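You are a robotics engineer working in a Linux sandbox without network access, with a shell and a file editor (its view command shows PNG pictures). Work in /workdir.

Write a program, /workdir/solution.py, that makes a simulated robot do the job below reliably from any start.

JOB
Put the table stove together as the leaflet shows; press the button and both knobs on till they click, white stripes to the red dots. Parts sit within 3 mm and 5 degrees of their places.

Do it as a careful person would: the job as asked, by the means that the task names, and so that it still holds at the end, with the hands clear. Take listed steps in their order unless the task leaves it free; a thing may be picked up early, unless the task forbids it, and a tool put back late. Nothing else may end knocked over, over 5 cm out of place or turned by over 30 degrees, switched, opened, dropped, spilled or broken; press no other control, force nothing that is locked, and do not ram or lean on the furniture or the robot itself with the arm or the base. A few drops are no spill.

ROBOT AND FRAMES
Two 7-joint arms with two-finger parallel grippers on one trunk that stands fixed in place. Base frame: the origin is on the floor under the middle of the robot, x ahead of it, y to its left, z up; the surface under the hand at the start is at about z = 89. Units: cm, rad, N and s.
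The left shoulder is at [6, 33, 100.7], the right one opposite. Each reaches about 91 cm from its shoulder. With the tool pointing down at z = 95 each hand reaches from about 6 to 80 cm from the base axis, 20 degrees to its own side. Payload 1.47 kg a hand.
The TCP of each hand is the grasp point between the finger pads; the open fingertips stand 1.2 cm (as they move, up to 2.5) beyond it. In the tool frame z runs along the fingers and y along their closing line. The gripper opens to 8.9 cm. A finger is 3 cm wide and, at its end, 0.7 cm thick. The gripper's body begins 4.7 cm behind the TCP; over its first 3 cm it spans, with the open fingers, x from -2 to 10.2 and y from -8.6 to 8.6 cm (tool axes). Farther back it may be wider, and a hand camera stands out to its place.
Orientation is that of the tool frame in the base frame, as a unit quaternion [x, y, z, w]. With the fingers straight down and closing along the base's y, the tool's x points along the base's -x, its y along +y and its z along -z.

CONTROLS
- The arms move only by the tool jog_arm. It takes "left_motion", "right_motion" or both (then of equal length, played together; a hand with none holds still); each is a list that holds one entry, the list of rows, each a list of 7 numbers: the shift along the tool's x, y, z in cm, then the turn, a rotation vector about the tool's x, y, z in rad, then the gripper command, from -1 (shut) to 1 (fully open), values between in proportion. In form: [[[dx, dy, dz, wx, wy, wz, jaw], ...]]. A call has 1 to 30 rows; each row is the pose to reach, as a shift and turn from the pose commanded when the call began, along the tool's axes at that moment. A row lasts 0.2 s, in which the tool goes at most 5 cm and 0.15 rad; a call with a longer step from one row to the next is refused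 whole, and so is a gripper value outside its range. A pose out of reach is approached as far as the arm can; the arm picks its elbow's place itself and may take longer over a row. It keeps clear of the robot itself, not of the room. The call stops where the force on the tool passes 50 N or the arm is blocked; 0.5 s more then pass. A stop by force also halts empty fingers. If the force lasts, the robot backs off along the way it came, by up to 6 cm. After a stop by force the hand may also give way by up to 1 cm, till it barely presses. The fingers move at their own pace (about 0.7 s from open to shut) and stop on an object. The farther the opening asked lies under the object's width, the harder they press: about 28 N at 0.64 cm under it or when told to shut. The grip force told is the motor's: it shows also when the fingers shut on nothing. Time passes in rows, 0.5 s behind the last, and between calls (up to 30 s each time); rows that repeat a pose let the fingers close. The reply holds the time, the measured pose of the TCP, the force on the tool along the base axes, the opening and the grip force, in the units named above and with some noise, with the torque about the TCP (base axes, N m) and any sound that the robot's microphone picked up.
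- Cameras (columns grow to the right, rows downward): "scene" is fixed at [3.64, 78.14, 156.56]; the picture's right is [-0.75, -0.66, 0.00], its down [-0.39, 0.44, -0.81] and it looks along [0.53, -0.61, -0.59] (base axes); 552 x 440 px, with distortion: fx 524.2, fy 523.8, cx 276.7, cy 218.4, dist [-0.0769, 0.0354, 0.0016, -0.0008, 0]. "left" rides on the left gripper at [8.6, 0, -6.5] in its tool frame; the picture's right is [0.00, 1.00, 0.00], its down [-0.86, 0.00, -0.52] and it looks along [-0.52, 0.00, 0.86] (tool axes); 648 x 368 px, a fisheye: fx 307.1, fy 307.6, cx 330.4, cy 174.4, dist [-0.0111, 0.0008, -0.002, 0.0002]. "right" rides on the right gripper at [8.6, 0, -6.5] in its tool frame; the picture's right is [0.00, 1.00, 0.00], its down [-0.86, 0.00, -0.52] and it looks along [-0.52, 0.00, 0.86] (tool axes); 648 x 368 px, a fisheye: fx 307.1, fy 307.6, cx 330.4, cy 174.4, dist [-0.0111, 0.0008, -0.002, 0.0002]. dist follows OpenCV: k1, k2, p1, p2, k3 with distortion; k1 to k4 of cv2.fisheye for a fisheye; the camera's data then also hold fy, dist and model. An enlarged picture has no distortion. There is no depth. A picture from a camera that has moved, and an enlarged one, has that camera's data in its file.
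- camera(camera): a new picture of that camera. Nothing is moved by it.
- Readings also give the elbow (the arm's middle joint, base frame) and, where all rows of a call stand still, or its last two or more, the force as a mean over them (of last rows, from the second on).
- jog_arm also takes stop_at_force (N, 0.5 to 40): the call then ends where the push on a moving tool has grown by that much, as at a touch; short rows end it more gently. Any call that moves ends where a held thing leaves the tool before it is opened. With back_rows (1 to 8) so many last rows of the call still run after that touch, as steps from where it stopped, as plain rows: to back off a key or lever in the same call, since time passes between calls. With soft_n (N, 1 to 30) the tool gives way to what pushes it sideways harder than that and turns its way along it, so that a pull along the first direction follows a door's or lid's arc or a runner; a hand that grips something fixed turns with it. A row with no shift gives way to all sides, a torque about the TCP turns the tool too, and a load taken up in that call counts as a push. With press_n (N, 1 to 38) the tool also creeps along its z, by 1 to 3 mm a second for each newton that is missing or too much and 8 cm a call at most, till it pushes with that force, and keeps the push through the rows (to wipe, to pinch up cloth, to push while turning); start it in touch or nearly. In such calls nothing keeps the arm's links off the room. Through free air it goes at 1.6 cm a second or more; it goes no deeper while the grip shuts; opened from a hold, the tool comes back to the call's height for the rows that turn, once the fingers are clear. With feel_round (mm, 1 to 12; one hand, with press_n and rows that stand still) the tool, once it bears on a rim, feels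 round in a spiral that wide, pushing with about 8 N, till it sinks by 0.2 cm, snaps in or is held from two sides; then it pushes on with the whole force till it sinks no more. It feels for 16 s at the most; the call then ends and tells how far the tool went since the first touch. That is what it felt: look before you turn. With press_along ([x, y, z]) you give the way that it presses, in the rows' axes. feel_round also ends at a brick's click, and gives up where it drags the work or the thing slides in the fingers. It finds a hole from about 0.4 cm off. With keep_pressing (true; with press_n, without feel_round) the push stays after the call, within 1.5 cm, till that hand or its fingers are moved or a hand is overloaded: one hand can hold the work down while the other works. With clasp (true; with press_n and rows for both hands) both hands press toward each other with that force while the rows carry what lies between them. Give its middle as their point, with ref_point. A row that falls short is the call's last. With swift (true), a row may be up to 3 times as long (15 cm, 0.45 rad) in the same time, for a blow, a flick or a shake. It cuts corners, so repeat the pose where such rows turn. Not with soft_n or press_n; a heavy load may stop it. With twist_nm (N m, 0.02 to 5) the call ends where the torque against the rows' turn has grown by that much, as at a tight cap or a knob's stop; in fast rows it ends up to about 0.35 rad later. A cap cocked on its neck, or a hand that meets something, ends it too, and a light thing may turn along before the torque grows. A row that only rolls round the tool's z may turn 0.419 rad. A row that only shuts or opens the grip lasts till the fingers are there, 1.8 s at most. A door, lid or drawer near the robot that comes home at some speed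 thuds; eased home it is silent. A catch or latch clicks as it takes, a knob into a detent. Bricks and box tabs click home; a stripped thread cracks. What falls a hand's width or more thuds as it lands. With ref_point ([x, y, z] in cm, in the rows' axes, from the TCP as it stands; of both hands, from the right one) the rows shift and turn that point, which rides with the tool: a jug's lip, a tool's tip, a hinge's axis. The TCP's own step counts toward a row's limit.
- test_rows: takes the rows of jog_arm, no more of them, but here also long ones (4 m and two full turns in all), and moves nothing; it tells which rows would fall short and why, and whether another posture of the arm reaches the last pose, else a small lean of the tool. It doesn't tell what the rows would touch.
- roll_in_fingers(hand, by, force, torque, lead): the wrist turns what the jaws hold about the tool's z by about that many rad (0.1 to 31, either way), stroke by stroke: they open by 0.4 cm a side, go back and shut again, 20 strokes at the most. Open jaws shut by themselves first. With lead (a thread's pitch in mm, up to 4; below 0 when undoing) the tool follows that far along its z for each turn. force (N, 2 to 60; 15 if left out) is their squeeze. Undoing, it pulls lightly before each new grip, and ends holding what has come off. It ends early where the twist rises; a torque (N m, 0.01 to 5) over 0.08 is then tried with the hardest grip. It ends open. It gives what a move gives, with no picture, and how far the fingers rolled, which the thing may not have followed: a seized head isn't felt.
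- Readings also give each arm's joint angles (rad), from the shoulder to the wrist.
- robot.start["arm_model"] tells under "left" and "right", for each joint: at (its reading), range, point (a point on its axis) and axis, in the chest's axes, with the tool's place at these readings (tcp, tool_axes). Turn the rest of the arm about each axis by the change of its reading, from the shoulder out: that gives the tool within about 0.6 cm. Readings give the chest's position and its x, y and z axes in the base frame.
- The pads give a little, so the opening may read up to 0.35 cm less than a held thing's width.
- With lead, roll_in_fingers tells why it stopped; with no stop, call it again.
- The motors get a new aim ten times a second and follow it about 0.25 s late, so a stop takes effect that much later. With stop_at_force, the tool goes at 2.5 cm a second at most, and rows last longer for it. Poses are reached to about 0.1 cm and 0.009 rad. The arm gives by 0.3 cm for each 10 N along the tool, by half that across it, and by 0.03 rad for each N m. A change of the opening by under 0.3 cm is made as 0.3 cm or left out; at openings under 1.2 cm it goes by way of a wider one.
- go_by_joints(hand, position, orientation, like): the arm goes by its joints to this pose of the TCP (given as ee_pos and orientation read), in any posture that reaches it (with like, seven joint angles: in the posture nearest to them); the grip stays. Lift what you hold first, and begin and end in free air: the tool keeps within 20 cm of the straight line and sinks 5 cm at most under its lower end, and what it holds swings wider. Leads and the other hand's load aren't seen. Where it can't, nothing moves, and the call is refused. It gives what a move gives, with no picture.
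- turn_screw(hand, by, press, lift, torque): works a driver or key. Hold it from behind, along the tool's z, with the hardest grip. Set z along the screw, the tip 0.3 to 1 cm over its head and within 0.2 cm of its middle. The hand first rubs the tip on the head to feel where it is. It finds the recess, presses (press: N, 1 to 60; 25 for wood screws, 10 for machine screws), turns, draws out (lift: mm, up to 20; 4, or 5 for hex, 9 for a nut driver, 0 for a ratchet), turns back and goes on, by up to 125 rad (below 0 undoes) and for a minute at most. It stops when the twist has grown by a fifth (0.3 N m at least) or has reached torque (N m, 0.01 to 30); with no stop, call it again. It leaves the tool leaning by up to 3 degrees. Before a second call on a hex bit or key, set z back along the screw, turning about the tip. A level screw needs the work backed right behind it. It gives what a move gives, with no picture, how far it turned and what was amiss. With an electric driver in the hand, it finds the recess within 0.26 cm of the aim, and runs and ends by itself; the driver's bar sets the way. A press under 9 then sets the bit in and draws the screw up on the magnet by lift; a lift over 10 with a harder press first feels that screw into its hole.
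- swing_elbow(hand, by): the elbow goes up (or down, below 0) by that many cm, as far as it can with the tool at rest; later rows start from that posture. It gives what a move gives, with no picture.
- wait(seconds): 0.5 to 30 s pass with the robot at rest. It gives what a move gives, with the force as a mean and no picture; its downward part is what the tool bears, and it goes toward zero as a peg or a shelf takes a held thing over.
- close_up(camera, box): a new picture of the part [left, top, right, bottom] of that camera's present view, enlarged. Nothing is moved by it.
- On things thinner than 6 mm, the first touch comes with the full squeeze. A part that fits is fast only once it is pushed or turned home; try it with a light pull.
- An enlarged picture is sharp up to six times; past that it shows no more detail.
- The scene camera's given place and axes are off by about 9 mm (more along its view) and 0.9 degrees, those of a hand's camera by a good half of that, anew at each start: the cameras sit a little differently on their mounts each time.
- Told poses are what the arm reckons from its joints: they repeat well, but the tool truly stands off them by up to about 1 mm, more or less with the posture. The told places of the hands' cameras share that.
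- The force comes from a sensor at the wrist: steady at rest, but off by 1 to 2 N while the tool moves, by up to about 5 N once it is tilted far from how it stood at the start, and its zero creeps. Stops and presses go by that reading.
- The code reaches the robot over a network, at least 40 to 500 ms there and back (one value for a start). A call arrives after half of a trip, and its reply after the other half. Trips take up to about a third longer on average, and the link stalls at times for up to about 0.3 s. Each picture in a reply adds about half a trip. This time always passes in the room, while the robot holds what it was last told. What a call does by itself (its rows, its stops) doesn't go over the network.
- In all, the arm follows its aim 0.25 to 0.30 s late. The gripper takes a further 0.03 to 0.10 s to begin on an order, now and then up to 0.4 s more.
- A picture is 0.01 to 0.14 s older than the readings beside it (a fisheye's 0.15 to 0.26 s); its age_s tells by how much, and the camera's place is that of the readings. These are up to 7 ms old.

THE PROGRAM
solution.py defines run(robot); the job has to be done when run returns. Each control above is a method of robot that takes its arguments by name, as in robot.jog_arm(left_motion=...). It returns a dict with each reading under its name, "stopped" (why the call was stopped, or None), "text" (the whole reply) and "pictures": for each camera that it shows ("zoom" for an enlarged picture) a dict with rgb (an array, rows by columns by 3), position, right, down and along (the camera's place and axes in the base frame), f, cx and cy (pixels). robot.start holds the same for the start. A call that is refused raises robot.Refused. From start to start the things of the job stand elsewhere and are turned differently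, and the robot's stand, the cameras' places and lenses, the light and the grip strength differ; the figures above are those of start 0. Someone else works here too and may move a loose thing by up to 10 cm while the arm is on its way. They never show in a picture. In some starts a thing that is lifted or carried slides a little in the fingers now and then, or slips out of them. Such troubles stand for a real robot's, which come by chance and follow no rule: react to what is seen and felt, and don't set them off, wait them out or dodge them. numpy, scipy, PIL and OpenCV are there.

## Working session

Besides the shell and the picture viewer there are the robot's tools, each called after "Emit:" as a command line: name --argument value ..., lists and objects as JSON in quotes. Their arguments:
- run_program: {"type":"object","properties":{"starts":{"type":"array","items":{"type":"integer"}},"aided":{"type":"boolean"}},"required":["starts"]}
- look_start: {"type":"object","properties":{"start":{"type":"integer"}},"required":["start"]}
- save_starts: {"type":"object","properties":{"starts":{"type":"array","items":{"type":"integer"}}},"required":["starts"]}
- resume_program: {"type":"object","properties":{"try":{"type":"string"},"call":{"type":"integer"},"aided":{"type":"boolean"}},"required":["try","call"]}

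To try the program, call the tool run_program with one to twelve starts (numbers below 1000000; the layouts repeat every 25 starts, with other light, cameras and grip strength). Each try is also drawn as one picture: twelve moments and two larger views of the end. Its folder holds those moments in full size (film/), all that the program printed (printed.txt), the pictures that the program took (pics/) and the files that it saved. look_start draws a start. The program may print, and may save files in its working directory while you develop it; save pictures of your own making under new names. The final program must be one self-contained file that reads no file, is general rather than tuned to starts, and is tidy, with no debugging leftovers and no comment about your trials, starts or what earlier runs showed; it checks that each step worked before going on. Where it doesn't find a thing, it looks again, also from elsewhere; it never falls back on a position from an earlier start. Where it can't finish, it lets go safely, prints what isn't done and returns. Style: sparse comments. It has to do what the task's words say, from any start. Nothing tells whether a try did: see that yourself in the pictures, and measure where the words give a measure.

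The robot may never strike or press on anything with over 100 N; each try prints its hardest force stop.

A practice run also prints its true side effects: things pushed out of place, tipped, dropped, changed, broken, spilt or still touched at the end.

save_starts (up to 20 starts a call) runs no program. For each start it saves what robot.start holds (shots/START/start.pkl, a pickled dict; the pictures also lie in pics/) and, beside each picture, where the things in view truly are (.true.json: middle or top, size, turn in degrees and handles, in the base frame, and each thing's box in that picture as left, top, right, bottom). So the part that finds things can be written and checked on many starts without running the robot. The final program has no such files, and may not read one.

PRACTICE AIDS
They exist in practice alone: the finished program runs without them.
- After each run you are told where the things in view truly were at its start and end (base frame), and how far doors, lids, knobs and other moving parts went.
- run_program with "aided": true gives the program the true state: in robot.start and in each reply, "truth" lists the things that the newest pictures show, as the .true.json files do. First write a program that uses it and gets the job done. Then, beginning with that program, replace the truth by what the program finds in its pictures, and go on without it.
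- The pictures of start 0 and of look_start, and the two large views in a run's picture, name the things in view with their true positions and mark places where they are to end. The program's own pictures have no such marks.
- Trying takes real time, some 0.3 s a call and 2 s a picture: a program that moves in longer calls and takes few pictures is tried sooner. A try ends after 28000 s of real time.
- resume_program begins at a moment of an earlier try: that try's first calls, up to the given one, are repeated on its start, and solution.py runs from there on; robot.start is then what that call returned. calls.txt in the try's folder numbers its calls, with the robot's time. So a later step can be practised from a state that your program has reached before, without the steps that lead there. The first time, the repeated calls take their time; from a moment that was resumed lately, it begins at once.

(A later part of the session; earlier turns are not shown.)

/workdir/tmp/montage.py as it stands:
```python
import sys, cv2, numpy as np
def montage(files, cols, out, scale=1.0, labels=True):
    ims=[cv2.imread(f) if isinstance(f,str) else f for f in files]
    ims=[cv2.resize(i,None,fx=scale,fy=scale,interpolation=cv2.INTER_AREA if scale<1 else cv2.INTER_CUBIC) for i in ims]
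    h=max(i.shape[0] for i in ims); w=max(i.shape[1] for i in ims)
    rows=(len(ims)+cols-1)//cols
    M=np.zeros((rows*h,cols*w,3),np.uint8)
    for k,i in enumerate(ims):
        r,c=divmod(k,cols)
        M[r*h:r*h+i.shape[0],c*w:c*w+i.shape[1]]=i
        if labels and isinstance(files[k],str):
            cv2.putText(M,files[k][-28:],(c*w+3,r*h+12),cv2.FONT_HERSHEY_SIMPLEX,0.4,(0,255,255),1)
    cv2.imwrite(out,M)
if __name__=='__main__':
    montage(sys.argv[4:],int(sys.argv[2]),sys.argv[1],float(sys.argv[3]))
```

```bash
cd /workdir; cat runs/005_start0/printed.txt | cut -c1-230 | sed 's/  */ /g' | awk '/TEXT/ || NR>23'
```

```text
l 67.4 [51.73 24.42 98.99] [ 1.3 -0.25] e [ 0.01 -0.01 -0.05] [-0.004 -0.002 -0.001] F [0.5, -0.3, -0.4] w 8.88 0.1 el [10.31, 32.02, 130.1] [ 0.69 -0.03 -0.39 2.02 -0.28 1.17 -1.42]
l 69.8 [ 69.74 35.31 102.38] [1.3 0. ] e [ 0.04 -0.02 -0.01] [-0.001 0.002 -0.003] F [0.0, 0.0, -0.1] w 8.88 0.0 el [28.01, 30.41, 120.6] [ 0.23 0.68 -0.5 0.98 0.3 1.55 -2.02]
l 73.7 [ 71.35 43.74 106.3 ] [2.9 0.4] e [ 0.04 -0.03 -0.03] [ 0.002 -0.002 -0.001] F [0.6, -0.3, 0.1] w 8.88 0.1 el [22.59, 30.71, 125.31] [ 0.35 0.46 -0.76 1.4 0.58 1.09 -0.74]
l 78.4 [ 63.38 32.67 102.59] [ 0.9 -0.2] e [-0.01 -0.08 -0.05] [ 0.003 0.001 -0.001] F [0.3, 0.3, -0.2] w 8.88 0.0 el [17.72, 29.5, 127.78] [ 0.5 0.26 -0.49 1.62 -0.04 1.17 -2.2 ]
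l 82.0 [ 35.09 44.98 114.98] [1.5 0. ] e [ 0.09 -0.02 -0.02] [-0.001 0.001 -0.001] F [0.2, 0.0, 0.1] w 8.88 0.0 el [-5.0, 39.92, 127.5] [ 0.37 -0.6 -0.48 1.97 -0.27 1.71 -1.72]
r 85.0 [ 44.99 -15.01 115.02] [-1.5 0. ] e [-0.01 -0.01 0.02] [-0. 0.003 -0.001] F [-0.5, 0.5, 0.0] w 8.88 0.1 el [7.41, -32.3, 130.4] [ 0.4 -0.13 0.03 1.65 0. 1.62 -1.21]
r 87.0 [ 40.21 -22.17 100.16] [-1.6 0. ] e [-0.01 -0.07 0.02] [-0. -0.003 0.001] F [0.0, 0.2, -0.1] w 8.88 0.1 el [-0.1, -35.3, 129.69] [ 0.34 -0.4 -0.03 2.33 -0.01 1.21 -1.22]
r 89.8 [ 30.69 -11.18 99.42] [-0.7 -0.25] e [ 0.05 -0.01 -0.02] [ 0.004 -0.001 -0.003] F [-0.3, 0.1, -0.4] w 8.88 0.0 el [-2.91, -38.21, 128.6] [ 0.64 -0.52 0.22 2.46 -0.15 1.18 -1.56]
r 92.6 [ 41.93 -26.54 99.71] [-1.6 0. ] e [ 0.01 -0.04 -0.03] [-0.004 -0.001 -0. ] F [-0.1, 0.3, 0.0] w 8.88 0.0 el [0.61, -35.31, 129.9] [ 0.31 -0.38 -0.11 2.32 -0.05 1.19 -1.32]
r 95.4 [ 32.36 -15.52 99. ] [-0.7 -0.25] e [ 0.02 0.05 -0.04] [-0.003 -0.001 0. ] F [-0.6, 0.6, -0.5] w 8.88 0.1 el [-4.31, -39.2, 127.91] [ 0.6 -0.59 0.13 2.53 -0.19 1.17 -1.66]
r 98.2 [ 49.46 -22.02 100.51] [-1.6 0. ] e [ 0.04 -0.02 -0.03] [-0.001 -0.001 0.001] F [-0.2, 0.0, -0.4] w 8.88 0.0 el [8.48, -32.62, 130.39] [ 0.34 -0.09 -0.08 2.04 -0.01 1.2 -1.29]
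r 101.1 [ 39.86 -11.12 99.88] [-0.7 -0.25] e [ 0.02 -0.05 0.04] [ 0.001 -0.002 -0.001] F [-0.2, 0.2, -0.2] w 8.88 0.2 el [2.9, -34.1, 130.3] [ 0.55 -0.29 0.14 2.27 -0.23 1.12 -1.66]
r 103.9 [ 49.47 -31.59 99.78] [-1.6 0. ] e [0.05 0.01 0.04] [0. 0. 0.004] F [-0.1, 0.1, 0.1] w 8.88 0.1 el [7.3, -33.78, 130.41] [ 0.25 -0.14 -0.2 2.1 -0.03 1.18 -1.49]
r 106.7 [ 39.86 -20.63 99.04] [-0.7 -0.25] e [0.02 0.04 0. ] [-0.001 -0.001 0.002] F [-0.1, 0.0, -0.3] w 8.88 0.0 el [-1.68, -36.79, 129.2] [ 0.47 -0.47 0.01 2.46 -0.26 1.07 -1.85]
r 109.5 [ 49.36 5.16 111.5 ] [-0.3 0. ] e [0.02 0.03 0.01] [ 0. 0. -0.001] F [0.0, 0.4, -0.2] w 8.88 0.0 el [19.09, -22.51, 125.3] [ 0.63 0.42 0.13 1.06 -0.06 1.66 -2.09]
r 112.1 [ 51.61 7.59 111.47] [-1.2 0. ] e [-0. 0.02 -0.02] [ 0.002 -0.001 0.002] F [-0.2, 0.1, -0.1] w 8.88 0.1 el [22.3, -18.7, 121.1] [ 0.72 0.64 0.02 0.71 -0.01 1.79 -1.21]
 TEXT None ['right hand out of reach, approached as far as the arm can: row 4 (row 4: the arm is stretched; short by 0.3 cm and 0.07 rad)', "right joints allow a turn about the tool's z of: [3.84, -2.269]"]
r 113.8 [ 53.14 7.32 111.42] [-2.2 0. ] e [-2.12 0.22 -0.07] [ 0. -0.005 0.564] F [-0.2, 0.3, -0.5] w 8.88 0.0 el [24.5, -17.1, 117.78] [ 0.72 0.78 -0.03 0.46 0.02 1.89 -0.8 ]
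 TEXT None ['right hand out of reach, approached as far as the arm can: row 4 (row 4: the arm is stretched; short by 0.5 cm and 0.122 rad)', "right joints allow a turn about the tool's z of: [3.491, -2.618]"]
r 115.6 [ 53.91 6.35 111.35] [-3.1 0. ] e [-2.92 2.19 -0.14] [-0.002 -0.002 1.099] F [-0.3, 0.2, 0.1] w 8.88 0.0 el [25.79, -16.72, 115.79] [ 0.7 0.86 -0.06 0.32 0.04 1.96 -0.46]
r 118.3 [ 5.6780e+01 -8.0000e-02 1.0183e+02] [-1.2 0. ] e [-0.07 0.04 -0.05] [-0.002 0.001 -0.004] F [-0.2, 0.1, -0.3] w 8.88 0.0 el [21.21, -23.61, 124.5] [ 0.54 0.47 0.05 1.27 -0.02 1.41 -1.35]
r 121.0 [ 44.92 19.92 105.07] [-2.3 0. ] e [-0.08 -0.08 0.07] [ 0.003 -0.003 -0.007] F [-0.2, 0.1, 0.3] w 8.88 0.0 el [21.89, -11.4, 113.7] [ 0.94 0.94 -0.02 0.38 0.02 1.82 0.1 ]
r 122.4 [ 51.96 24.99 105.02] [-2.3 0.3] e [-0.04 -0.01 0.02] [ 0.004 0.007 -0.001] F [0.4, 0.4, -0.3] w 8.88 0.1 el [22.39, -12.01, 113.9] [ 0.92 0.93 -0.04 0.5 0.03 1.41 0.06]
r 125.7 [ 44.88 -24.94 109.9 ] [-3.1 0. ] e [-0.12 0.06 -0.1 ] [0.006 0.004 0.002] F [-0.1, 0.2, -0.7] w 8.88 0.1 el [3.99, -36.3, 130.21] [ 0.58 -0.28 -0.32 1.94 -0.08 1.48 0.24]
r 128.5 [ 69.83 -27.94 104.93] [-3.1 0. ] e [-0.17 0.06 -0.07] [0.004 0.004 0.004] F [0.0, 0.4, -0.3] w 8.88 0.1 el [28.69, -28.8, 119.5] [ 0.28 0.73 -0.44 0.81 0.29 1.66 -0.08]
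r 130.8 [ 78.9 -27.91 104.74] [-3.1 0.4] e [-0.1 0.09 -0.26] [ 0. 0.008 -0.003] F [0.0, 0.4, 0.0] w 8.88 0.1 el [27.59, -28.02, 120.6] [ 0.33 0.68 -0.44 1.04 0.32 1.08 -0.1 ]
r 134.2 [ 44.93 -44.82 104.96] [-3.1 0. ] e [-0.07 0.18 -0.04] [0. 0. 0.] F [-0.1, 0.6, -0.2] w 8.88 0.0 el [2.9, -37.4, 130.0] [ 0.38 -0.3 -0.59 2.06 -0.17 1.34 -0.18]
r 138.3 [ 44.82 -44.96 104.89] [-1.5 0. ] e [-0.18 0.04 -0.11] [ 0.001 0.004 -0.004] F [-0.5, 0.2, -0.2] w 8.88 0.0 el [2.52, -40.3, 129.3] [ 0.64 -0.37 -0.8 2.05 -0.26 1.37 -1.7 ]
r 140.1 [ 39.9 -24.88 115. ] [-1.5 0. ] e [-0.1 0.12 0. ] [-0. 0.003 -0.006] F [-0.4, 0.2, -0.4] w 8.88 0.1 el [1.6, -39.72, 129.39] [ 0.75 -0.43 -0.37 1.9 -0.15 1.65 -1.24]
```

```bash
cd /workdir; python3 - <<'E'
import pickle,cv2,sys
sys.path.insert(0,'tmp')
from montage import montage
L=pickle.load(open('runs/005_start0/log.pkl','rb'))
D={p['name']:p for p in L}
def im(n):
    a=D[n]['rgb'][:,:,::-1].astype(float)/255
    return (a**0.6*255).astype('uint8')
montage([im(n) for n in ['grip0','grip1','grip2']],3,'tmp/m.png')
montage([im(n) for n in ['Lc0z','Lc1z','Lc2z','Lc3z','Rc1z','Rc2z','Lg2z','lpegz','lshaftz','lbossz','Lg1z','Rc3z']],4,'tmp/m2.png',0.75)
E
```

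```text
(no output)
```

View /workdir/tmp/m.png

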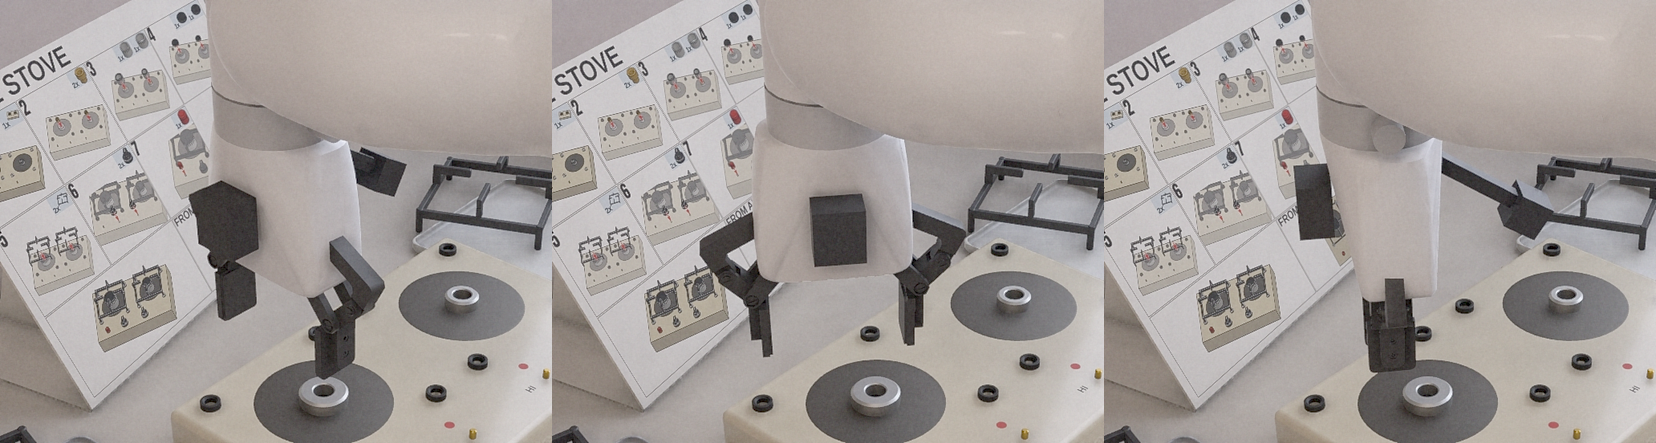

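View /workdir/tmp/m2.png

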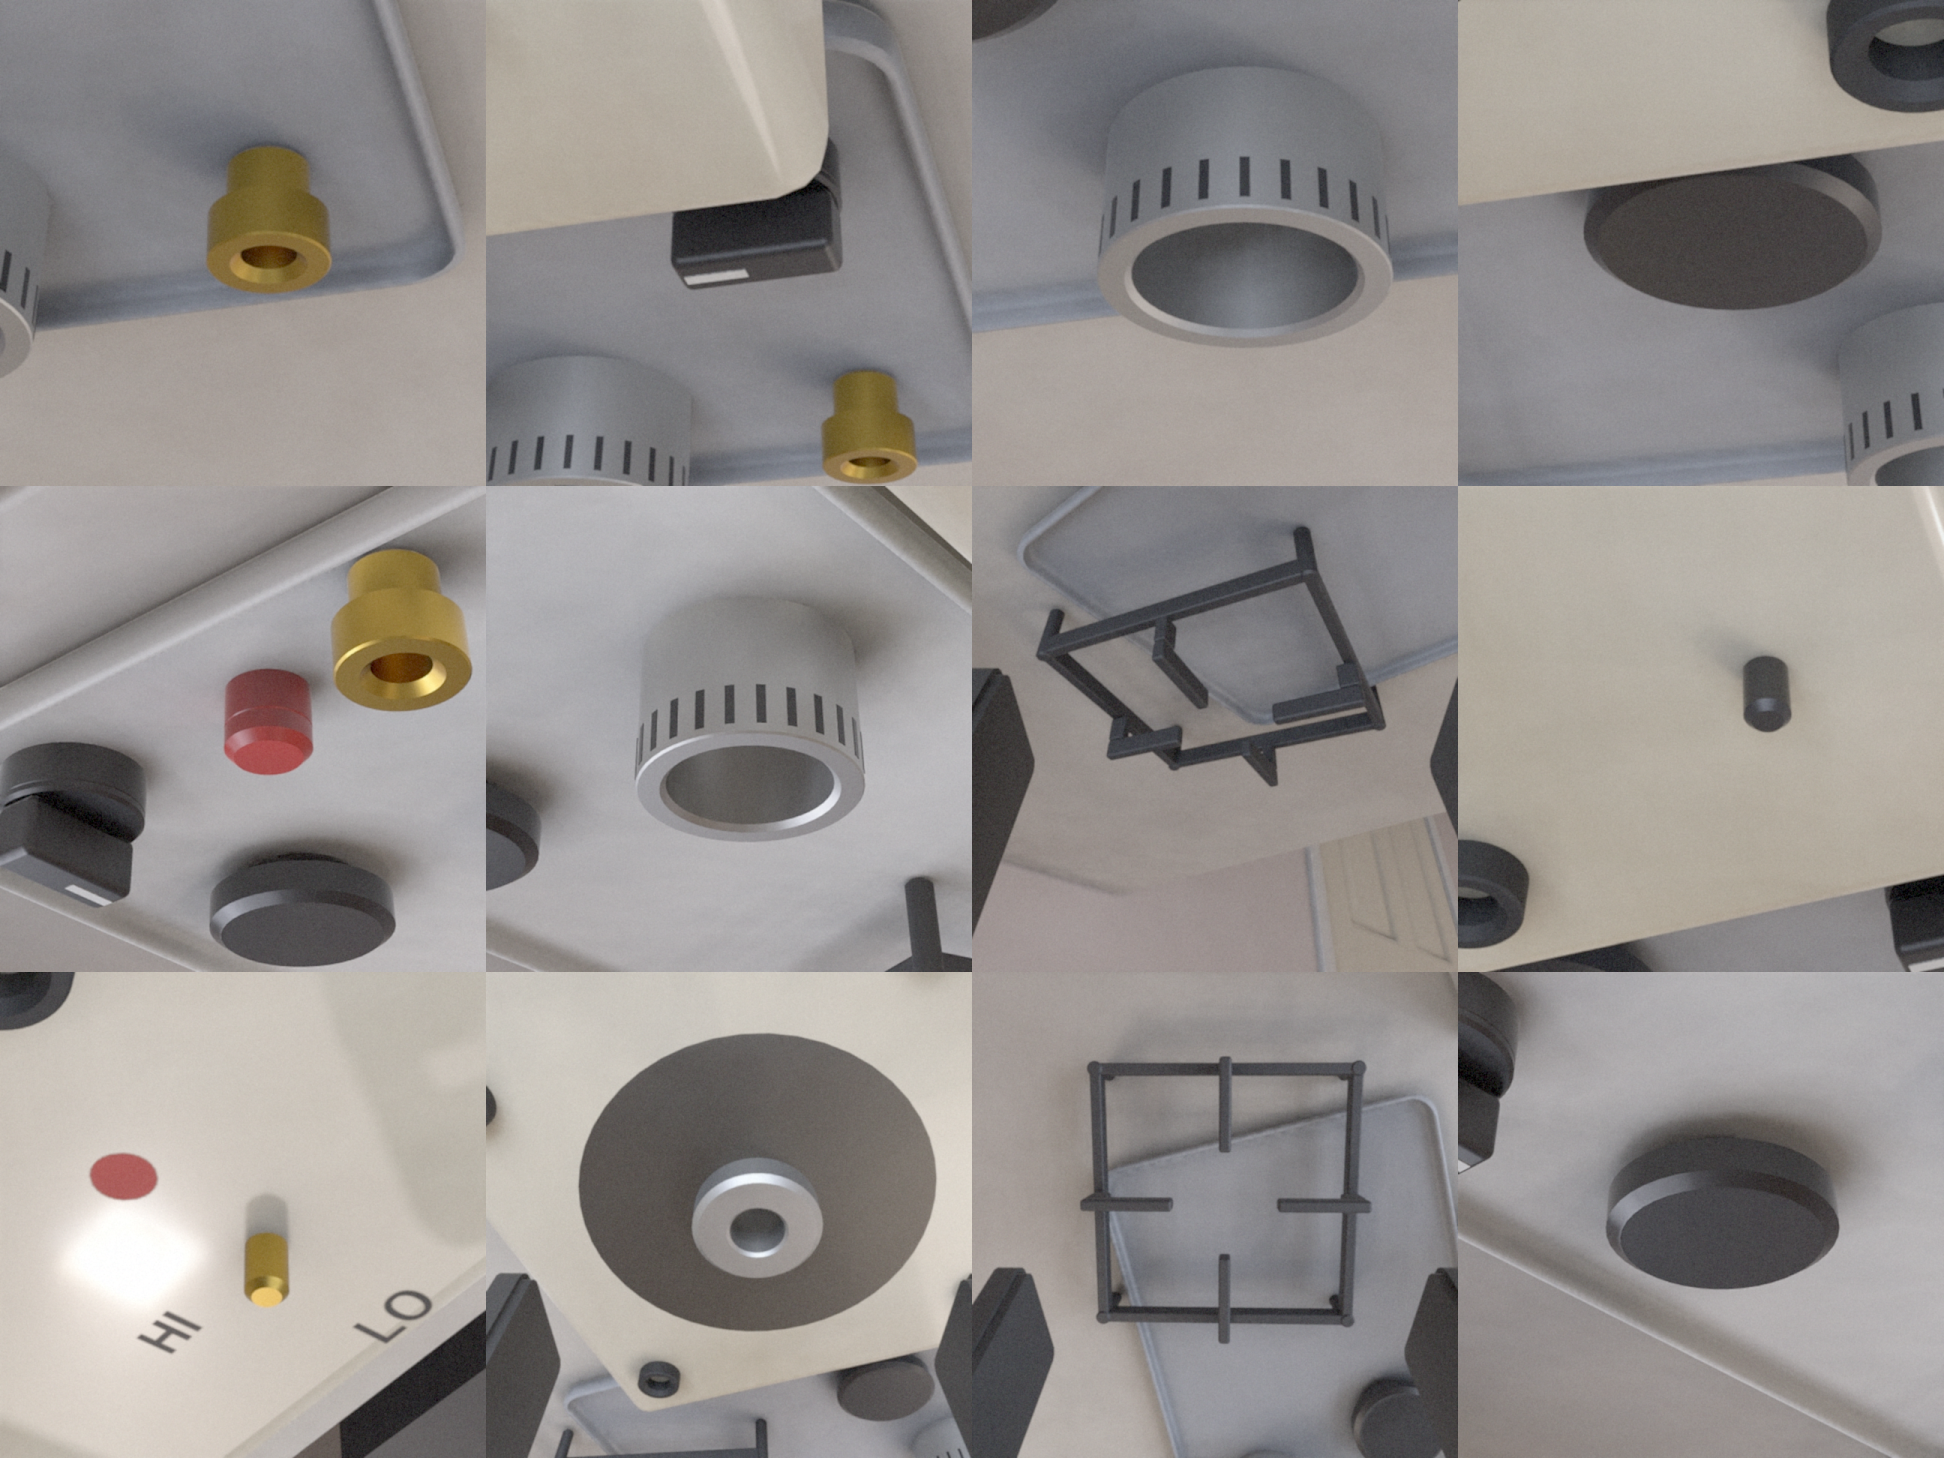

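```bash
mkdir -p /workdir/src; cd /workdir; cat > src/a_head.py <<'E'
"""Puts the table stove together: tubes, crowns, lids, grates, knobs, button. Units: cm, rad, N."""
import math

import cv2
import numpy as np
from scipy.spatial.transform import Rotation

E
cat > src/c_vision.py <<'E'
# ---------------------------------------------------------------- pictures


class View:
    """A picture, with its camera's told place corrected by the mount's error."""

    def __init__(self, pic, mount=np.zeros(6)):
        self.rgb = np.ascontiguousarray(pic["rgb"])
        self.told = rigid(np.column_stack([pic["right"], pic["down"], pic["along"]]), pic["position"])
        self.focal = np.array([pic["f"], pic.get("fy", pic["f"])], float)
        self.middle = np.array([pic["cx"], pic["cy"]], float)
        self.fisheye = pic.get("model") == "fisheye"
        self.dist = np.array(pic.get("dist", np.zeros(5)), float)
        self.size = np.array(self.rgb.shape[1::-1])
        self.smooth = cv2.GaussianBlur(self.rgb.astype(np.float32), (0, 0), 0.8 if self.fisheye else 1.2)
        self.correct(mount)

    def correct(self, mount):
        self.pose = self.told @ twist(mount)
        self.eye = self.pose[:3, 3]

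    def project(self, points, pose=None):
        pose = self.pose if pose is None else pose
        c = (np.atleast_2d(points) - pose[:3, 3]) @ pose[:3, :3]
        k = self.dist
        if self.fisheye:
            r = np.maximum(np.hypot(c[:, 0], c[:, 1]), 1e-9)
            a = np.arctan2(r, c[:, 2])
            s = a * a
            flat = c[:, :2] * (a * (1 + s * (k[0] + s * (k[1] + s * (k[2] + s * k[3])))) / r)[:, None]
        else:
            flat = c[:, :2] / np.maximum(c[:, 2:], 1e-3)
        return flat * self.focal + self.middle

    def shows(self, uv, margin=2.0):
        ok = np.all((uv >= margin) & (uv <= self.size - 1 - margin), axis=1)
        if self.fisheye:
            ok &= np.hypot(*(uv - self.middle).T) < 1.03 * self.focal[0]
        return ok

    def sample(self, uv):
        uv = uv.astype(np.float32)
        return cv2.remap(self.smooth, uv[..., 0], uv[..., 1], cv2.INTER_LINEAR, borderMode=cv2.BORDER_REPLICATE)
E
cat > src/b_geom.py <<'E'

def rigid(rot=np.eye(3), shift=(0, 0, 0)):
    pose = np.eye(4)
    pose[:3, :3], pose[:3, 3] = rot, shift
    return pose


def rot(vector):
    return Rotation.from_rotvec(vector).as_matrix()


def twist(six):
    return rigid(rot(six[3:]), six[:3])


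def upright(x, y, z, yaw=0.0):
    return rigid(rot([0, 0, yaw]), (x, y, z))


def apply(pose, points):
    return np.asarray(points, float) @ pose[:3, :3].T + pose[:3, 3]


def yaw_of(pose):
    return math.atan2(pose[1, 0] - pose[0, 1], pose[0, 0] + pose[1, 1])


def wrap(angle, period=2 * math.pi):
    return (angle + period / 2) % period - period / 2


def ring(radius, z, x=0.0, y=0.0, n=48):
    a = np.arange(n) * 2 * math.pi / n
    return np.column_stack([x + radius * np.cos(a), y + radius * np.sin(a), np.full(n, z)])


E
cat src/a_head.py src/b_geom.py src/c_vision.py > tmp/core0.py
cat > tmp/ba0.py <<'E'
import sys,pickle; sys.path.insert(0,'/workdir/tmp')
from core0 import *
np.set_printoptions(precision=3,suppress=True,linewidth=160)
L=pickle.load(open('/workdir/runs/005_start0/log.pkl','rb'))
D={p['name']:p for p in L}
def ortho(v,z,x0,x1,y0,y1,res):
    xs=np.arange(x1,x0,-res); ys=np.arange(y1,y0,-res)
    X,Y=np.meshgrid(xs,ys,indexing='ij')
    uv=v.project(np.column_stack([X.ravel(),Y.ravel(),np.full(X.size,z)])).reshape(*X.shape,2)
    return v.sample(uv).astype(np.uint8)
if __name__=='__main__':
    im=ortho(View(D['rst0']),95,38,70,-14,30,0.04)
    for x in range(40,70,5):
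        r=int((70-x)/0.04); cv2.line(im,(0,r),(20,r),(255,0,0)); cv2.putText(im,str(x),(22,r),0,0.4,(255,0,0))
    for y in range(-10,30,5):
        c=int((30-y)/0.04); cv2.line(im,(c,0),(c,20),(255,0,0)); cv2.putText(im,str(y),(c,32),0,0.4,(255,0,0))
    cv2.imwrite('/workdir/tmp/m.png',im[:,:,::-1])
E
python3 tmp/ba0.py
```

```text
(no output)
```

View /workdir/tmp/m.png

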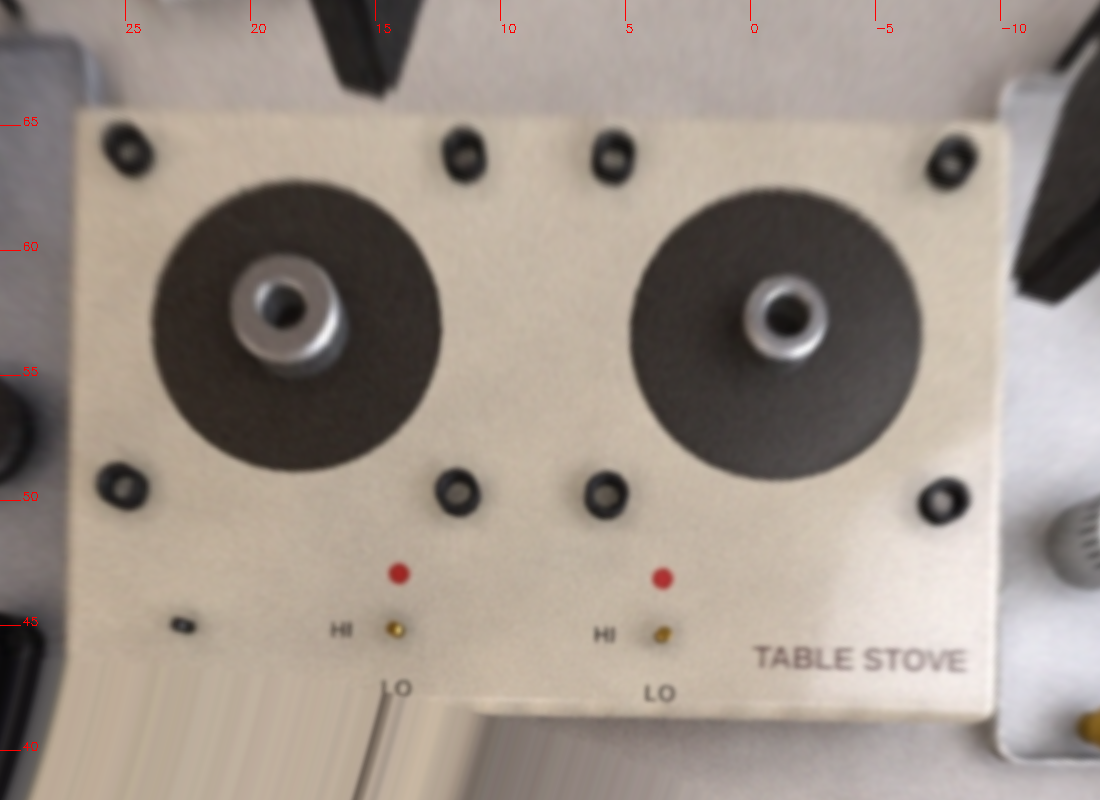

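```bash
cd /workdir; cat > src/d_fit.py <<'E'


class Shape:
    """Convex solids, whose outline is sought, and flat marks on faces that look up."""

    def __init__(self, solids, marks=(), tone="dark", inner=()):
        self.solids, self.marks, self.tone, self.inner = list(solids), list(marks), tone, list(inner)
        self.points = np.vstack(self.solids + [m for m, _ in self.marks])
        self.middle = (self.points.min(0) + self.points.max(0)) / 2
        self.radius = np.linalg.norm(self.points - self.middle, axis=1).max()

    def placed(self, pose):
        return [apply(pose, s) for s in self.solids]


def along_loop(loop, step):
    closed = np.vstack([loop, loop[:1]])
    run = np.concatenate([[0], np.cumsum(np.linalg.norm(np.diff(closed, axis=0), axis=1))])
    n = max(8, int(run[-1] / step))
    at = (np.arange(n) + 0.5) * run[-1] / n
    i = np.searchsorted(run, at, side="right") - 1
    way = (closed[i + 1] - closed[i]) / (run[i + 1] - run[i])[:, None]
    return closed[i] + way * (at - run[i])[:, None], way


def cone_of(solid, eye):
    """A convex solid's rim as seen from the eye, and the planes through both (normals outward)."""
    rays = solid - eye
    mean = rays.mean(0) / np.linalg.norm(rays.mean(0))
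    a = np.cross(mean, np.eye(3)[np.argmin(np.abs(mean))])
    a /= np.linalg.norm(a)
    flat = rays @ np.column_stack([a, np.cross(mean, a)]) / np.maximum(rays @ mean, 1e-3)[:, None]
    rim = cv2.convexHull((flat * 1000).astype(np.float32), returnPoints=False).ravel()
    planes = np.cross(rays[rim], np.roll(rays[rim], -1, axis=0))
    planes /= np.maximum(np.linalg.norm(planes, axis=1), 1e-12)[:, None]
    return solid[rim], planes * -np.sign(planes @ mean)[:, None]


def behind(points, eye, cones, margin=0.0):
    hidden = np.zeros(len(points), bool)
    for _, planes in cones:
        hidden |= ((points - eye) @ planes.T).max(axis=1) < margin
    return hidden


def outline(view, shape, pose, covers=(), margin=0.25):
    """The shape's edges that the view should show: points (shape's axes), outward normals, tones."""
    back = np.linalg.inv(pose)
    eye = apply(back, view.eye)
    step = max(4 * np.linalg.norm(eye - shape.middle) / view.focal[0], shape.radius / 150)
    cones = [cone_of(s, eye) for s in shape.solids]
    others = [cone_of(apply(back, s), eye) for s in covers]
    loops = [(rim, shape.tone, cones[:k] + cones[k + 1:]) for k, (rim, _) in enumerate(cones)]
    loops += [(mark, tone, ()) for mark, tone in shape.marks if eye[2] > mark[0, 2]]
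    points, ways, centres, tones = [], [], [], []
    for loop, tone, rest in loops:
        p, way = along_loop(loop, step)
        keep = ~behind(p, eye, rest, 0.02)
        points.append(p[keep])
        ways.append(way[keep])
        centres.append(np.tile(loop.mean(0), (keep.sum(), 1)))
        tones += [tone] * keep.sum()
    points, ways, centres, tones = np.vstack(points), np.vstack(ways), np.vstack(centres), np.array(tones)
    uv = view.project(apply(pose, points))
    t = view.project(apply(pose, points + 0.01 * ways)) - uv
    normals = np.column_stack([t[:, 1], -t[:, 0]]) / np.maximum(np.hypot(*t.T), 1e-9)[:, None]
    normals *= np.sign(np.sum(normals * (uv - view.project(apply(pose, centres))), axis=1))[:, None]
    keep = view.shows(uv) & ~behind(points, eye, others, margin)
    return points[keep], normals[keep], tones[keep]


def tone_of(rgb, tone):
    """A measure that rises from a thing of that tone to its surroundings."""
    r, g, b = rgb[..., 0], rgb[..., 1], rgb[..., 2]
    if tone == "brass":
        return 1.5 * b - 0.9 * r - 0.6 * g
    if tone == "red":
        return g + 0.5 * b - 1.5 * r
    return (r + g + b) * (-1 / 3 if tone == "light" else 1 / 3)


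def slopes(view, uv, normals, tones, reach):
    """Edge strength across each point, pixel by pixel, as a share of the brightness there."""
    offsets = np.arange(-reach - 2, reach + 3)
    rgb = view.sample(uv[:, None, :] + normals[:, None, :] * offsets[None, :, None])
    slope = np.zeros((len(uv), len(offsets) - 2))
    for tone in set(tones):
        rows = tones == tone
        level = tone_of(rgb[rows], tone)
        d = level[:, 2:] - level[:, :-2]
        slope[rows] = np.abs(d) if tone == "steel" else d
    return slope / (rgb.mean(axis=(1, 2))[:, None] + 15)


def find_edges(view, uv, normals, tones, reach):
    slope = slopes(view, uv, normals, tones, reach)
    inner = slope[:, 1:-1]
    peaks = np.where((inner >= slope[:, :-2]) & (inner > slope[:, 2:]), np.maximum(inner, 0), 0)
    offsets = np.arange(-reach, reach + 1)
    best = np.argmax(np.sqrt(np.minimum(peaks, 0.4)) * np.exp(-0.5 * (offsets / reach) ** 2), axis=1)
    rows = np.arange(len(uv))
    a, b, c = slope[rows, best], slope[rows, best + 1], slope[rows, best + 2]
    fine = np.clip(0.5 * (a - c) / np.minimum(a - 2 * b + c, -1e-9), -0.5, 0.5)
    return offsets[best] + fine, np.clip((peaks[rows, best] - 0.025) / 0.06, 0, 1)


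class Fit:
    def __init__(self, pose, score=0.0, cov=None, count=0):
        self.pose, self.score, self.cov, self.count = pose, score, cov, count


def fit(views, shape, pose, spread, covers=(), reach=0.5, axes=None):
    """Moves the shape onto its edges in the views.

    spread: how far it may be off in each of six ways (along and about the axes, its own if none are
    given); 0 holds that way fixed. The score is the share of its edges that were found in place.
    """
    axes = pose if axes is None else axes
    local = np.linalg.inv(axes) @ pose
    spread = np.array(spread, float)
    free = np.flatnonzero(spread)
    six, result = np.zeros(6), Fit(pose)

    def place(x):
        return axes @ twist(x) @ local

    for share in (1.0, 0.6, 0.35, 0.2, 0.1, 0.0):
        found = []
        for view in views:
            now = place(six)
            points, normals, tones = outline(view, shape, now, covers)
            if len(points):
                scale = view.focal[0] / np.linalg.norm(view.eye - apply(now, shape.middle))
                px = int(max(3, min(share * reach * scale, 60)))
                uv = view.project(apply(now, points))
                offset, weight = find_edges(view, uv, normals, tones, px)
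                found.append((view, points, normals, np.sum(uv * normals, 1) + offset, weight,
                              np.full(len(uv), max(0.7, 0.2 * px))))
        if sum(len(f[1]) for f in found) < 12:
            return Fit(pose)

        def gaps(x):
            at = place(x)
            return np.concatenate([np.sum(f[0].project(apply(at, f[1])) * f[2], 1) - f[3] for f in found])

        weight, width = (np.concatenate([f[k] for f in found]) for k in (4, 5))
        gap = gaps(six)
        jac = np.column_stack([(gaps(six + 1e-4 * np.eye(6)[k]) - gap) / 1e-4 for k in free])
        move, prior = np.zeros(len(free)), 1 / spread[free] ** 2
        for k in range(8):
            r = (gap + jac @ move) / (width * (3.0 if k < 2 and share > 0.3 else 1.0))
            w = weight / (1 + r * r) ** (1 if k < 4 else 2) / (3 * width) ** 2
            info = jac.T @ (jac * w[:, None]) + np.diag(prior)
            move = -np.linalg.solve(info, jac.T @ (w * gap) + prior * six[free])
        six[free] += move
        score = np.mean(np.minimum(2 * weight, 1) * (np.abs(gap + jac @ move) < 1.5))
        result = Fit(place(six), float(score), np.linalg.inv(info), len(gap))
    return result

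E
cat > tmp/dev.py <<'E'
import sys,pickle,glob,os
sys.path.insert(0,'/workdir/tmp')
import numpy as np, cv2
np.set_printoptions(precision=3,suppress=True,linewidth=170)
def load(*letters):
    ns={}
    files=[f for f in sorted(glob.glob('/workdir/src/*.py')) if not letters or os.path.basename(f)[0] in letters]
    for f in files: exec(compile(open(f).read(),f,'exec'),ns)
    return ns
def draw(ns,view,items,scale=1,gamma=0.7,crop=None):
    im=((view.rgb[:,:,::-1]/255.0)**gamma*255).astype(np.uint8)
    im=cv2.resize(im,None,fx=scale,fy=scale,interpolation=cv2.INTER_CUBIC)
    alluv=[]
    for it in items:
        shape,pose=it[:2]; covers=it[2] if len(it)>2 else ()
        p,n,t=ns['outline'](view,shape,pose,covers)
        if not len(p): continue
        uv=(view.project(ns['apply'](pose,p))+0.5)*scale-0.5; alluv.append(uv)
        for u in uv: cv2.circle(im,(int(u[0]*16),int(u[1]*16)),12,(0,255,0),-1,cv2.LINE_AA,4)
    if crop and alluv:
        uv=np.vstack(alluv); c=(uv.min(0)+uv.max(0))/2; h=(uv.max(0)-uv.min(0)).max()*0.65
        M=np.array([[crop/2/h,0,crop/2-c[0]*crop/2/h],[0,crop/2/h,crop/2-c[1]*crop/2/h]])
        im=cv2.warpAffine(im,M,(crop,crop),flags=cv2.INTER_CUBIC)
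    return im
E
cat > tmp/ba1.py <<'E'
from dev import *
ns=load('a','b','c','d'); globals().update(ns)
from scipy.optimize import least_squares
from montage import montage
L=pickle.load(open('/workdir/runs/005_start0/log.pkl','rb'))
D={p['name']:p for p in L}
names=['by','dr','s','sr','sh','dx','dy','rr','kx','py','pr','ph','px','ky','b0','b1','bh']
g0=np.array([9.55,5.8,6.6,0.87,0.6,-9.85,5.25,0.42,-12.2,14.0,0.3,0.9,-12.2,5.25,0.75,0.75,1.2])
def cyl(r,z0,z1,x,y,c=0.08): return np.vstack([ring(r,z0,x,y),ring(r,z1-c,x,y),ring(r-c,z1,x,y)])
def stove(g):
    by,dr,s,sr,sh,dx,dy,rr,kx,py,pr,ph,px,ky,b0,b1,bh=g
    solids=[cyl(sr,0,sh,a*s,k*by+b*s) for k in(1,-1) for a in(1,-1) for b in (1,-1)]
    marks=[(ring(dr,0.0,0,k*by,96),'dark') for k in(1,-1)]+[(ring(rr,0,dx,k*dy),'red') for k in (1,-1)]
    return Shape(solids+[cyl(pr,0,ph,px,py,0.1)],marks)
def shafts(g):
    by,dr,s,sr,sh,dx,dy,rr,kx,py,pr,ph,px,ky,b0,b1,bh=g
    return Shape([cyl(pr,0,ph,kx,k*ky,0.1) for k in (1,-1)],tone='brass')
def fingers(p):
    T=rigid(p['pose'][1],p['pose'][0])
    return [apply(T,np.array([[x,k*y,z] for x in(-1.6,1.6) for y,z in ((4.3,1.3),(5.3,1.3),(4.3,-4),(7,-4))])) for k in(1,-1)]
pose0=upright(56.85,8.5,95,-0.017)
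pics=[D[n] for n in D if n[:3] in('lst','rst') or n[1:] in('boss','bossz','peg','pegz','shaft','shaftz')]
def circ_model(g):
    by,dr,s,sr,sh,dx,dy,rr,kx,py,pr,ph,px,ky,b0,b1,bh=g
views=[View(p) for p in pics]
g=g0.copy()
poses=[]
for p,v in zip(pics,views):
    if p['name'].endswith('z'):
        poses.append(poses[-1].copy()); continue
    f=fit([v],stove(g),pose0,[1,1,1,.02,.02,.02],fingers(p),reach=1.2)
    f=fit([v],stove(g),f.pose,[1,1,1,.02,.02,.02],fingers(p),reach=0.3)
    poses.append(f.pose); print(p['name'],round(f.score,2),f.pose[:3,3],Rotation.from_matrix(f.pose[:3,:3]).as_rotvec())
# joint refinement: numeric derivative of outline wrt geometry through nearest-vertex weights
def verts(sh): return sh.points
from scipy.spatial import cKDTree
grp=[];k=-1
for p in pics:
    if not p['name'].endswith('z'): k+=1
    grp.append(k)
base=[poses[grp.index(j)] for j in range(k+1)]
for it in range(4):
    obs=[]
    for i,(p,v) in enumerate(zip(pics,views)):
        for mk in (stove,shafts):
            sh=mk(g); P,N,T=outline(v,sh,base[grp[i]],fingers(p))
            if not len(P): continue
            uv=v.project(apply(base[grp[i]],P)); off,w=find_edges(v,uv,N,T,(8 if it<2 else 4) if not v.fisheye else 3)
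            idx=cKDTree(sh.points).query(P)[1]
            obs.append((i,mk,P-sh.points[idx],idx,N,(uv*N).sum(1)+off,w))
    def res(x):
        gg=x[:len(g)]; V={mk:mk(gg).points for mk in(stove,shafts)}
        out=[]
        for i,mk,d,idx,N,t,w in obs:
            T=base[grp[i]]@twist(x[len(g)+6*grp[i]:][:6])
            out.append(((views[i].project(apply(T,V[mk][idx]+d))*N).sum(1)-t)*np.sqrt(w))
        out.append((gg-g0)*0.3); out.append([(gg[0]-9.55)*1000])
        return np.concatenate(out)
    s=least_squares(res,np.concatenate([g,np.zeros(6*len(base))]),loss='soft_l1',f_scale=0.4,max_nfev=8)
    g=s.x[:len(g)]; base=[b@twist(s.x[len(g)+6*j:][:6]) for j,b in enumerate(base)]
    print(it,np.median(np.abs(s.fun)),dict(zip(names,g.round(3).tolist())))
pickle.dump(([ (p['name'],p['hand'],v.told,base[grp[i]]) for i,(p,v) in enumerate(zip(pics,views)) if v.fisheye],g),open('/workdir/tmp/ba1.pkl','wb'))
ims=[draw(ns,views[i],[(stove(g),base[grp[i]],fingers(pics[i])),(shafts(g),base[grp[i]])]) for i in range(len(pics)) if pics[i]['name'] in('lbossz','lpegz','lshaftz')]
montage(ims,3,'/workdir/tmp/m.png')
E
cd tmp; time python3 ba1.py
```

```text
lst0 0.98 [55.499  8.819 95.674] [ 0.003  0.012 -0.014]
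lst1 0.99 [55.798  7.968 95.713] [-0.006  0.007 -0.015]
lst2 0.98 [56.705  7.74  95.825] [-0.014 -0.001 -0.014]
lst3 0.98 [57.411  8.258 95.818] [-0.009 -0.008 -0.014]
lboss 0.93 [56.068  8.204 95.641] [-0.007  0.009 -0.014]
lpeg 0.9 [55.741  8.355 95.441] [-0.004  0.011 -0.014]
lshaft 0.95 [56.471  7.927 95.458] [-0.012 -0.002 -0.018]
rst0 0.97 [56.719  8.586 95.105] [-0.004 -0.004 -0.02 ]
rst1 1.0 [56.782  8.41  95.047] [-0.004 -0.003 -0.019]
rst2 1.0 [56.73   8.275 95.081] [-0.002 -0.002 -0.019]
rst3 0.98 [56.66   8.206 95.033] [ 0.     0.002 -0.019]
rboss 0.99 [56.91   8.309 94.805] [-0.004  0.001 -0.02 ]
0 0.18763495295920052 {'by': 9.55, 'dr': 5.802, 's': 6.617, 'sr': 0.861, 'sh': 0.594, 'dx': -9.845, 'dy': 5.264, 'rr': 0.409, 'kx': -12.159, 'py': 13.993, 'pr': 0.272, 'ph': 0.89, 'px': -12.202, 'ky': 5.267, 'b0': 0.75, 'b1': 0.75, 'bh': 1.2}
1 0.17453080345671879 {'by': 9.55, 'dr': 5.802, 's': 6.617, 'sr': 0.862, 'sh': 0.594, 'dx': -9.845, 'dy': 5.264, 'rr': 0.409, 'kx': -12.158, 'py': 13.993, 'pr': 0.271, 'ph': 0.89, 'px': -12.202, 'ky': 5.267, 'b0': 0.75, 'b1': 0.75, 'bh': 1.2}
2 0.14924886784363878 {'by': 9.55, 'dr': 5.813, 's': 6.625, 'sr': 0.861, 'sh': 0.597, 'dx': -9.801, 'dy': 5.253, 'rr': 0.391, 'kx': -12.107, 'py': 13.8, 'pr': 0.275, 'ph': 0.682, 'px': -12.166, 'ky': 5.238, 'b0': 0.75, 'b1': 0.75, 'bh': 1.2}
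3 0.15071369578970462 {'by': 9.55, 'dr': 5.814, 's': 6.625, 'sr': 0.861, 'sh': 0.597, 'dx': -9.799, 'dy': 5.255, 'rr': 0.39, 'kx': -12.106, 'py': 13.672, 'pr': 0.275, 'ph': 0.706, 'px': -12.091, 'ky': 5.237, 'b0': 0.75, 'b1': 0.75, 'bh': 1.2}
real	0m9.060s
user	0m12.070s
sys	0m0.402s
```

View /workdir/tmp/m.png

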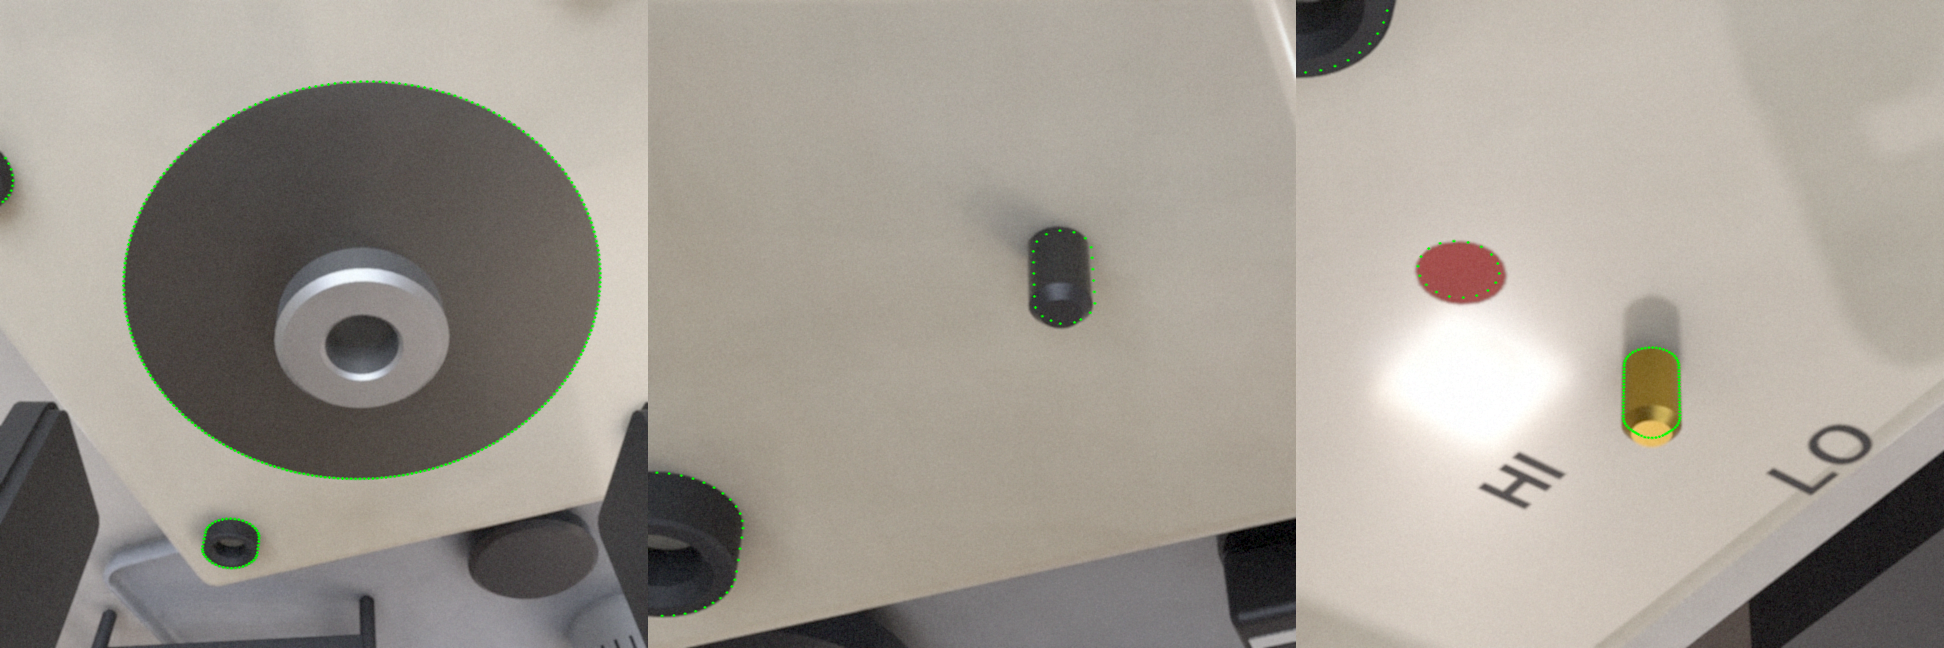

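```bash
cd /workdir/tmp; cat > ba2.py <<'E'
from dev import *
ns=load('a','b','c','d'); globals().update(ns)
from scipy.optimize import least_squares
obs,g=pickle.load(open('ba1.pkl','rb'))
for free in (0,1):
  for hands in (['left'],['right']):
    O=[o for o in obs if o[1] in hands]
    def res(x):
        S=upright(*x[6:10]); out=[]
        for n,h,told,pose in O:
            M=np.linalg.inv(told)@pose; M=M.copy(); M[:3,3]*=x[10]   # stove in camera
            W=told@twist(x[:6])@M
            E=np.linalg.inv(S)@W
            out+= [*(E[:3,3]/0.04),*(Rotation.from_matrix(E[:3,:3]).as_rotvec()/0.002)]
        out+=[(x[8]-95)/0.05,(x[10]-1)/(0.1 if free else 1e-5)]
        return np.array(out)
    s=least_squares(res,[0]*6+[56.8,8.4,95,-0.017,1])
    print(hands,s.x.round(4)); 
    if free: print((s.fun[:-2].reshape(-1,6)*[.04,.04,.04,.002,.002,.002]).round(4))
E
python3 ba2.py
```

```text
['left'] [-0.236  0.162  0.968 -0.01  -0.009 -0.002 56.484  8.722 94.999 -0.017  1.   ]
['right'] [-0.309 -0.06  -0.069  0.004  0.004 -0.001 56.541  8.433 95.    -0.017  1.   ]
['left'] [-0.19   0.177  0.469 -0.01  -0.009 -0.002 56.573  8.585 95.    -0.017  1.025]
[[ 0.002  0.002 -0.023 -0.001  0.001 -0.   ]
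 [ 0.013 -0.041 -0.021  0.    -0.    -0.001]
 [-0.001  0.015  0.001 -0.    -0.001 -0.   ]
 [ 0.01  -0.003 -0.019 -0.001  0.001 -0.001]
 [ 0.023  0.003  0.003  0.003 -0.002  0.   ]
 [-0.035  0.024  0.064  0.     0.003  0.002]
 [-0.013 -0.    -0.004 -0.001  0.002  0.001]]
['right'] [-0.306 -0.028 -0.63   0.004  0.004 -0.001 56.62   8.555 95.    -0.017  1.024]
[[ 0.001 -0.011  0.033 -0.001  0.001 -0.001]
 [ 0.01   0.019 -0.007  0.     0.    -0.   ]
 [-0.002 -0.009  0.021  0.001 -0.001  0.   ]
 [-0.006 -0.004 -0.042  0.001 -0.002  0.   ]
 [-0.004  0.006 -0.005 -0.003 -0.     0.001]]
```

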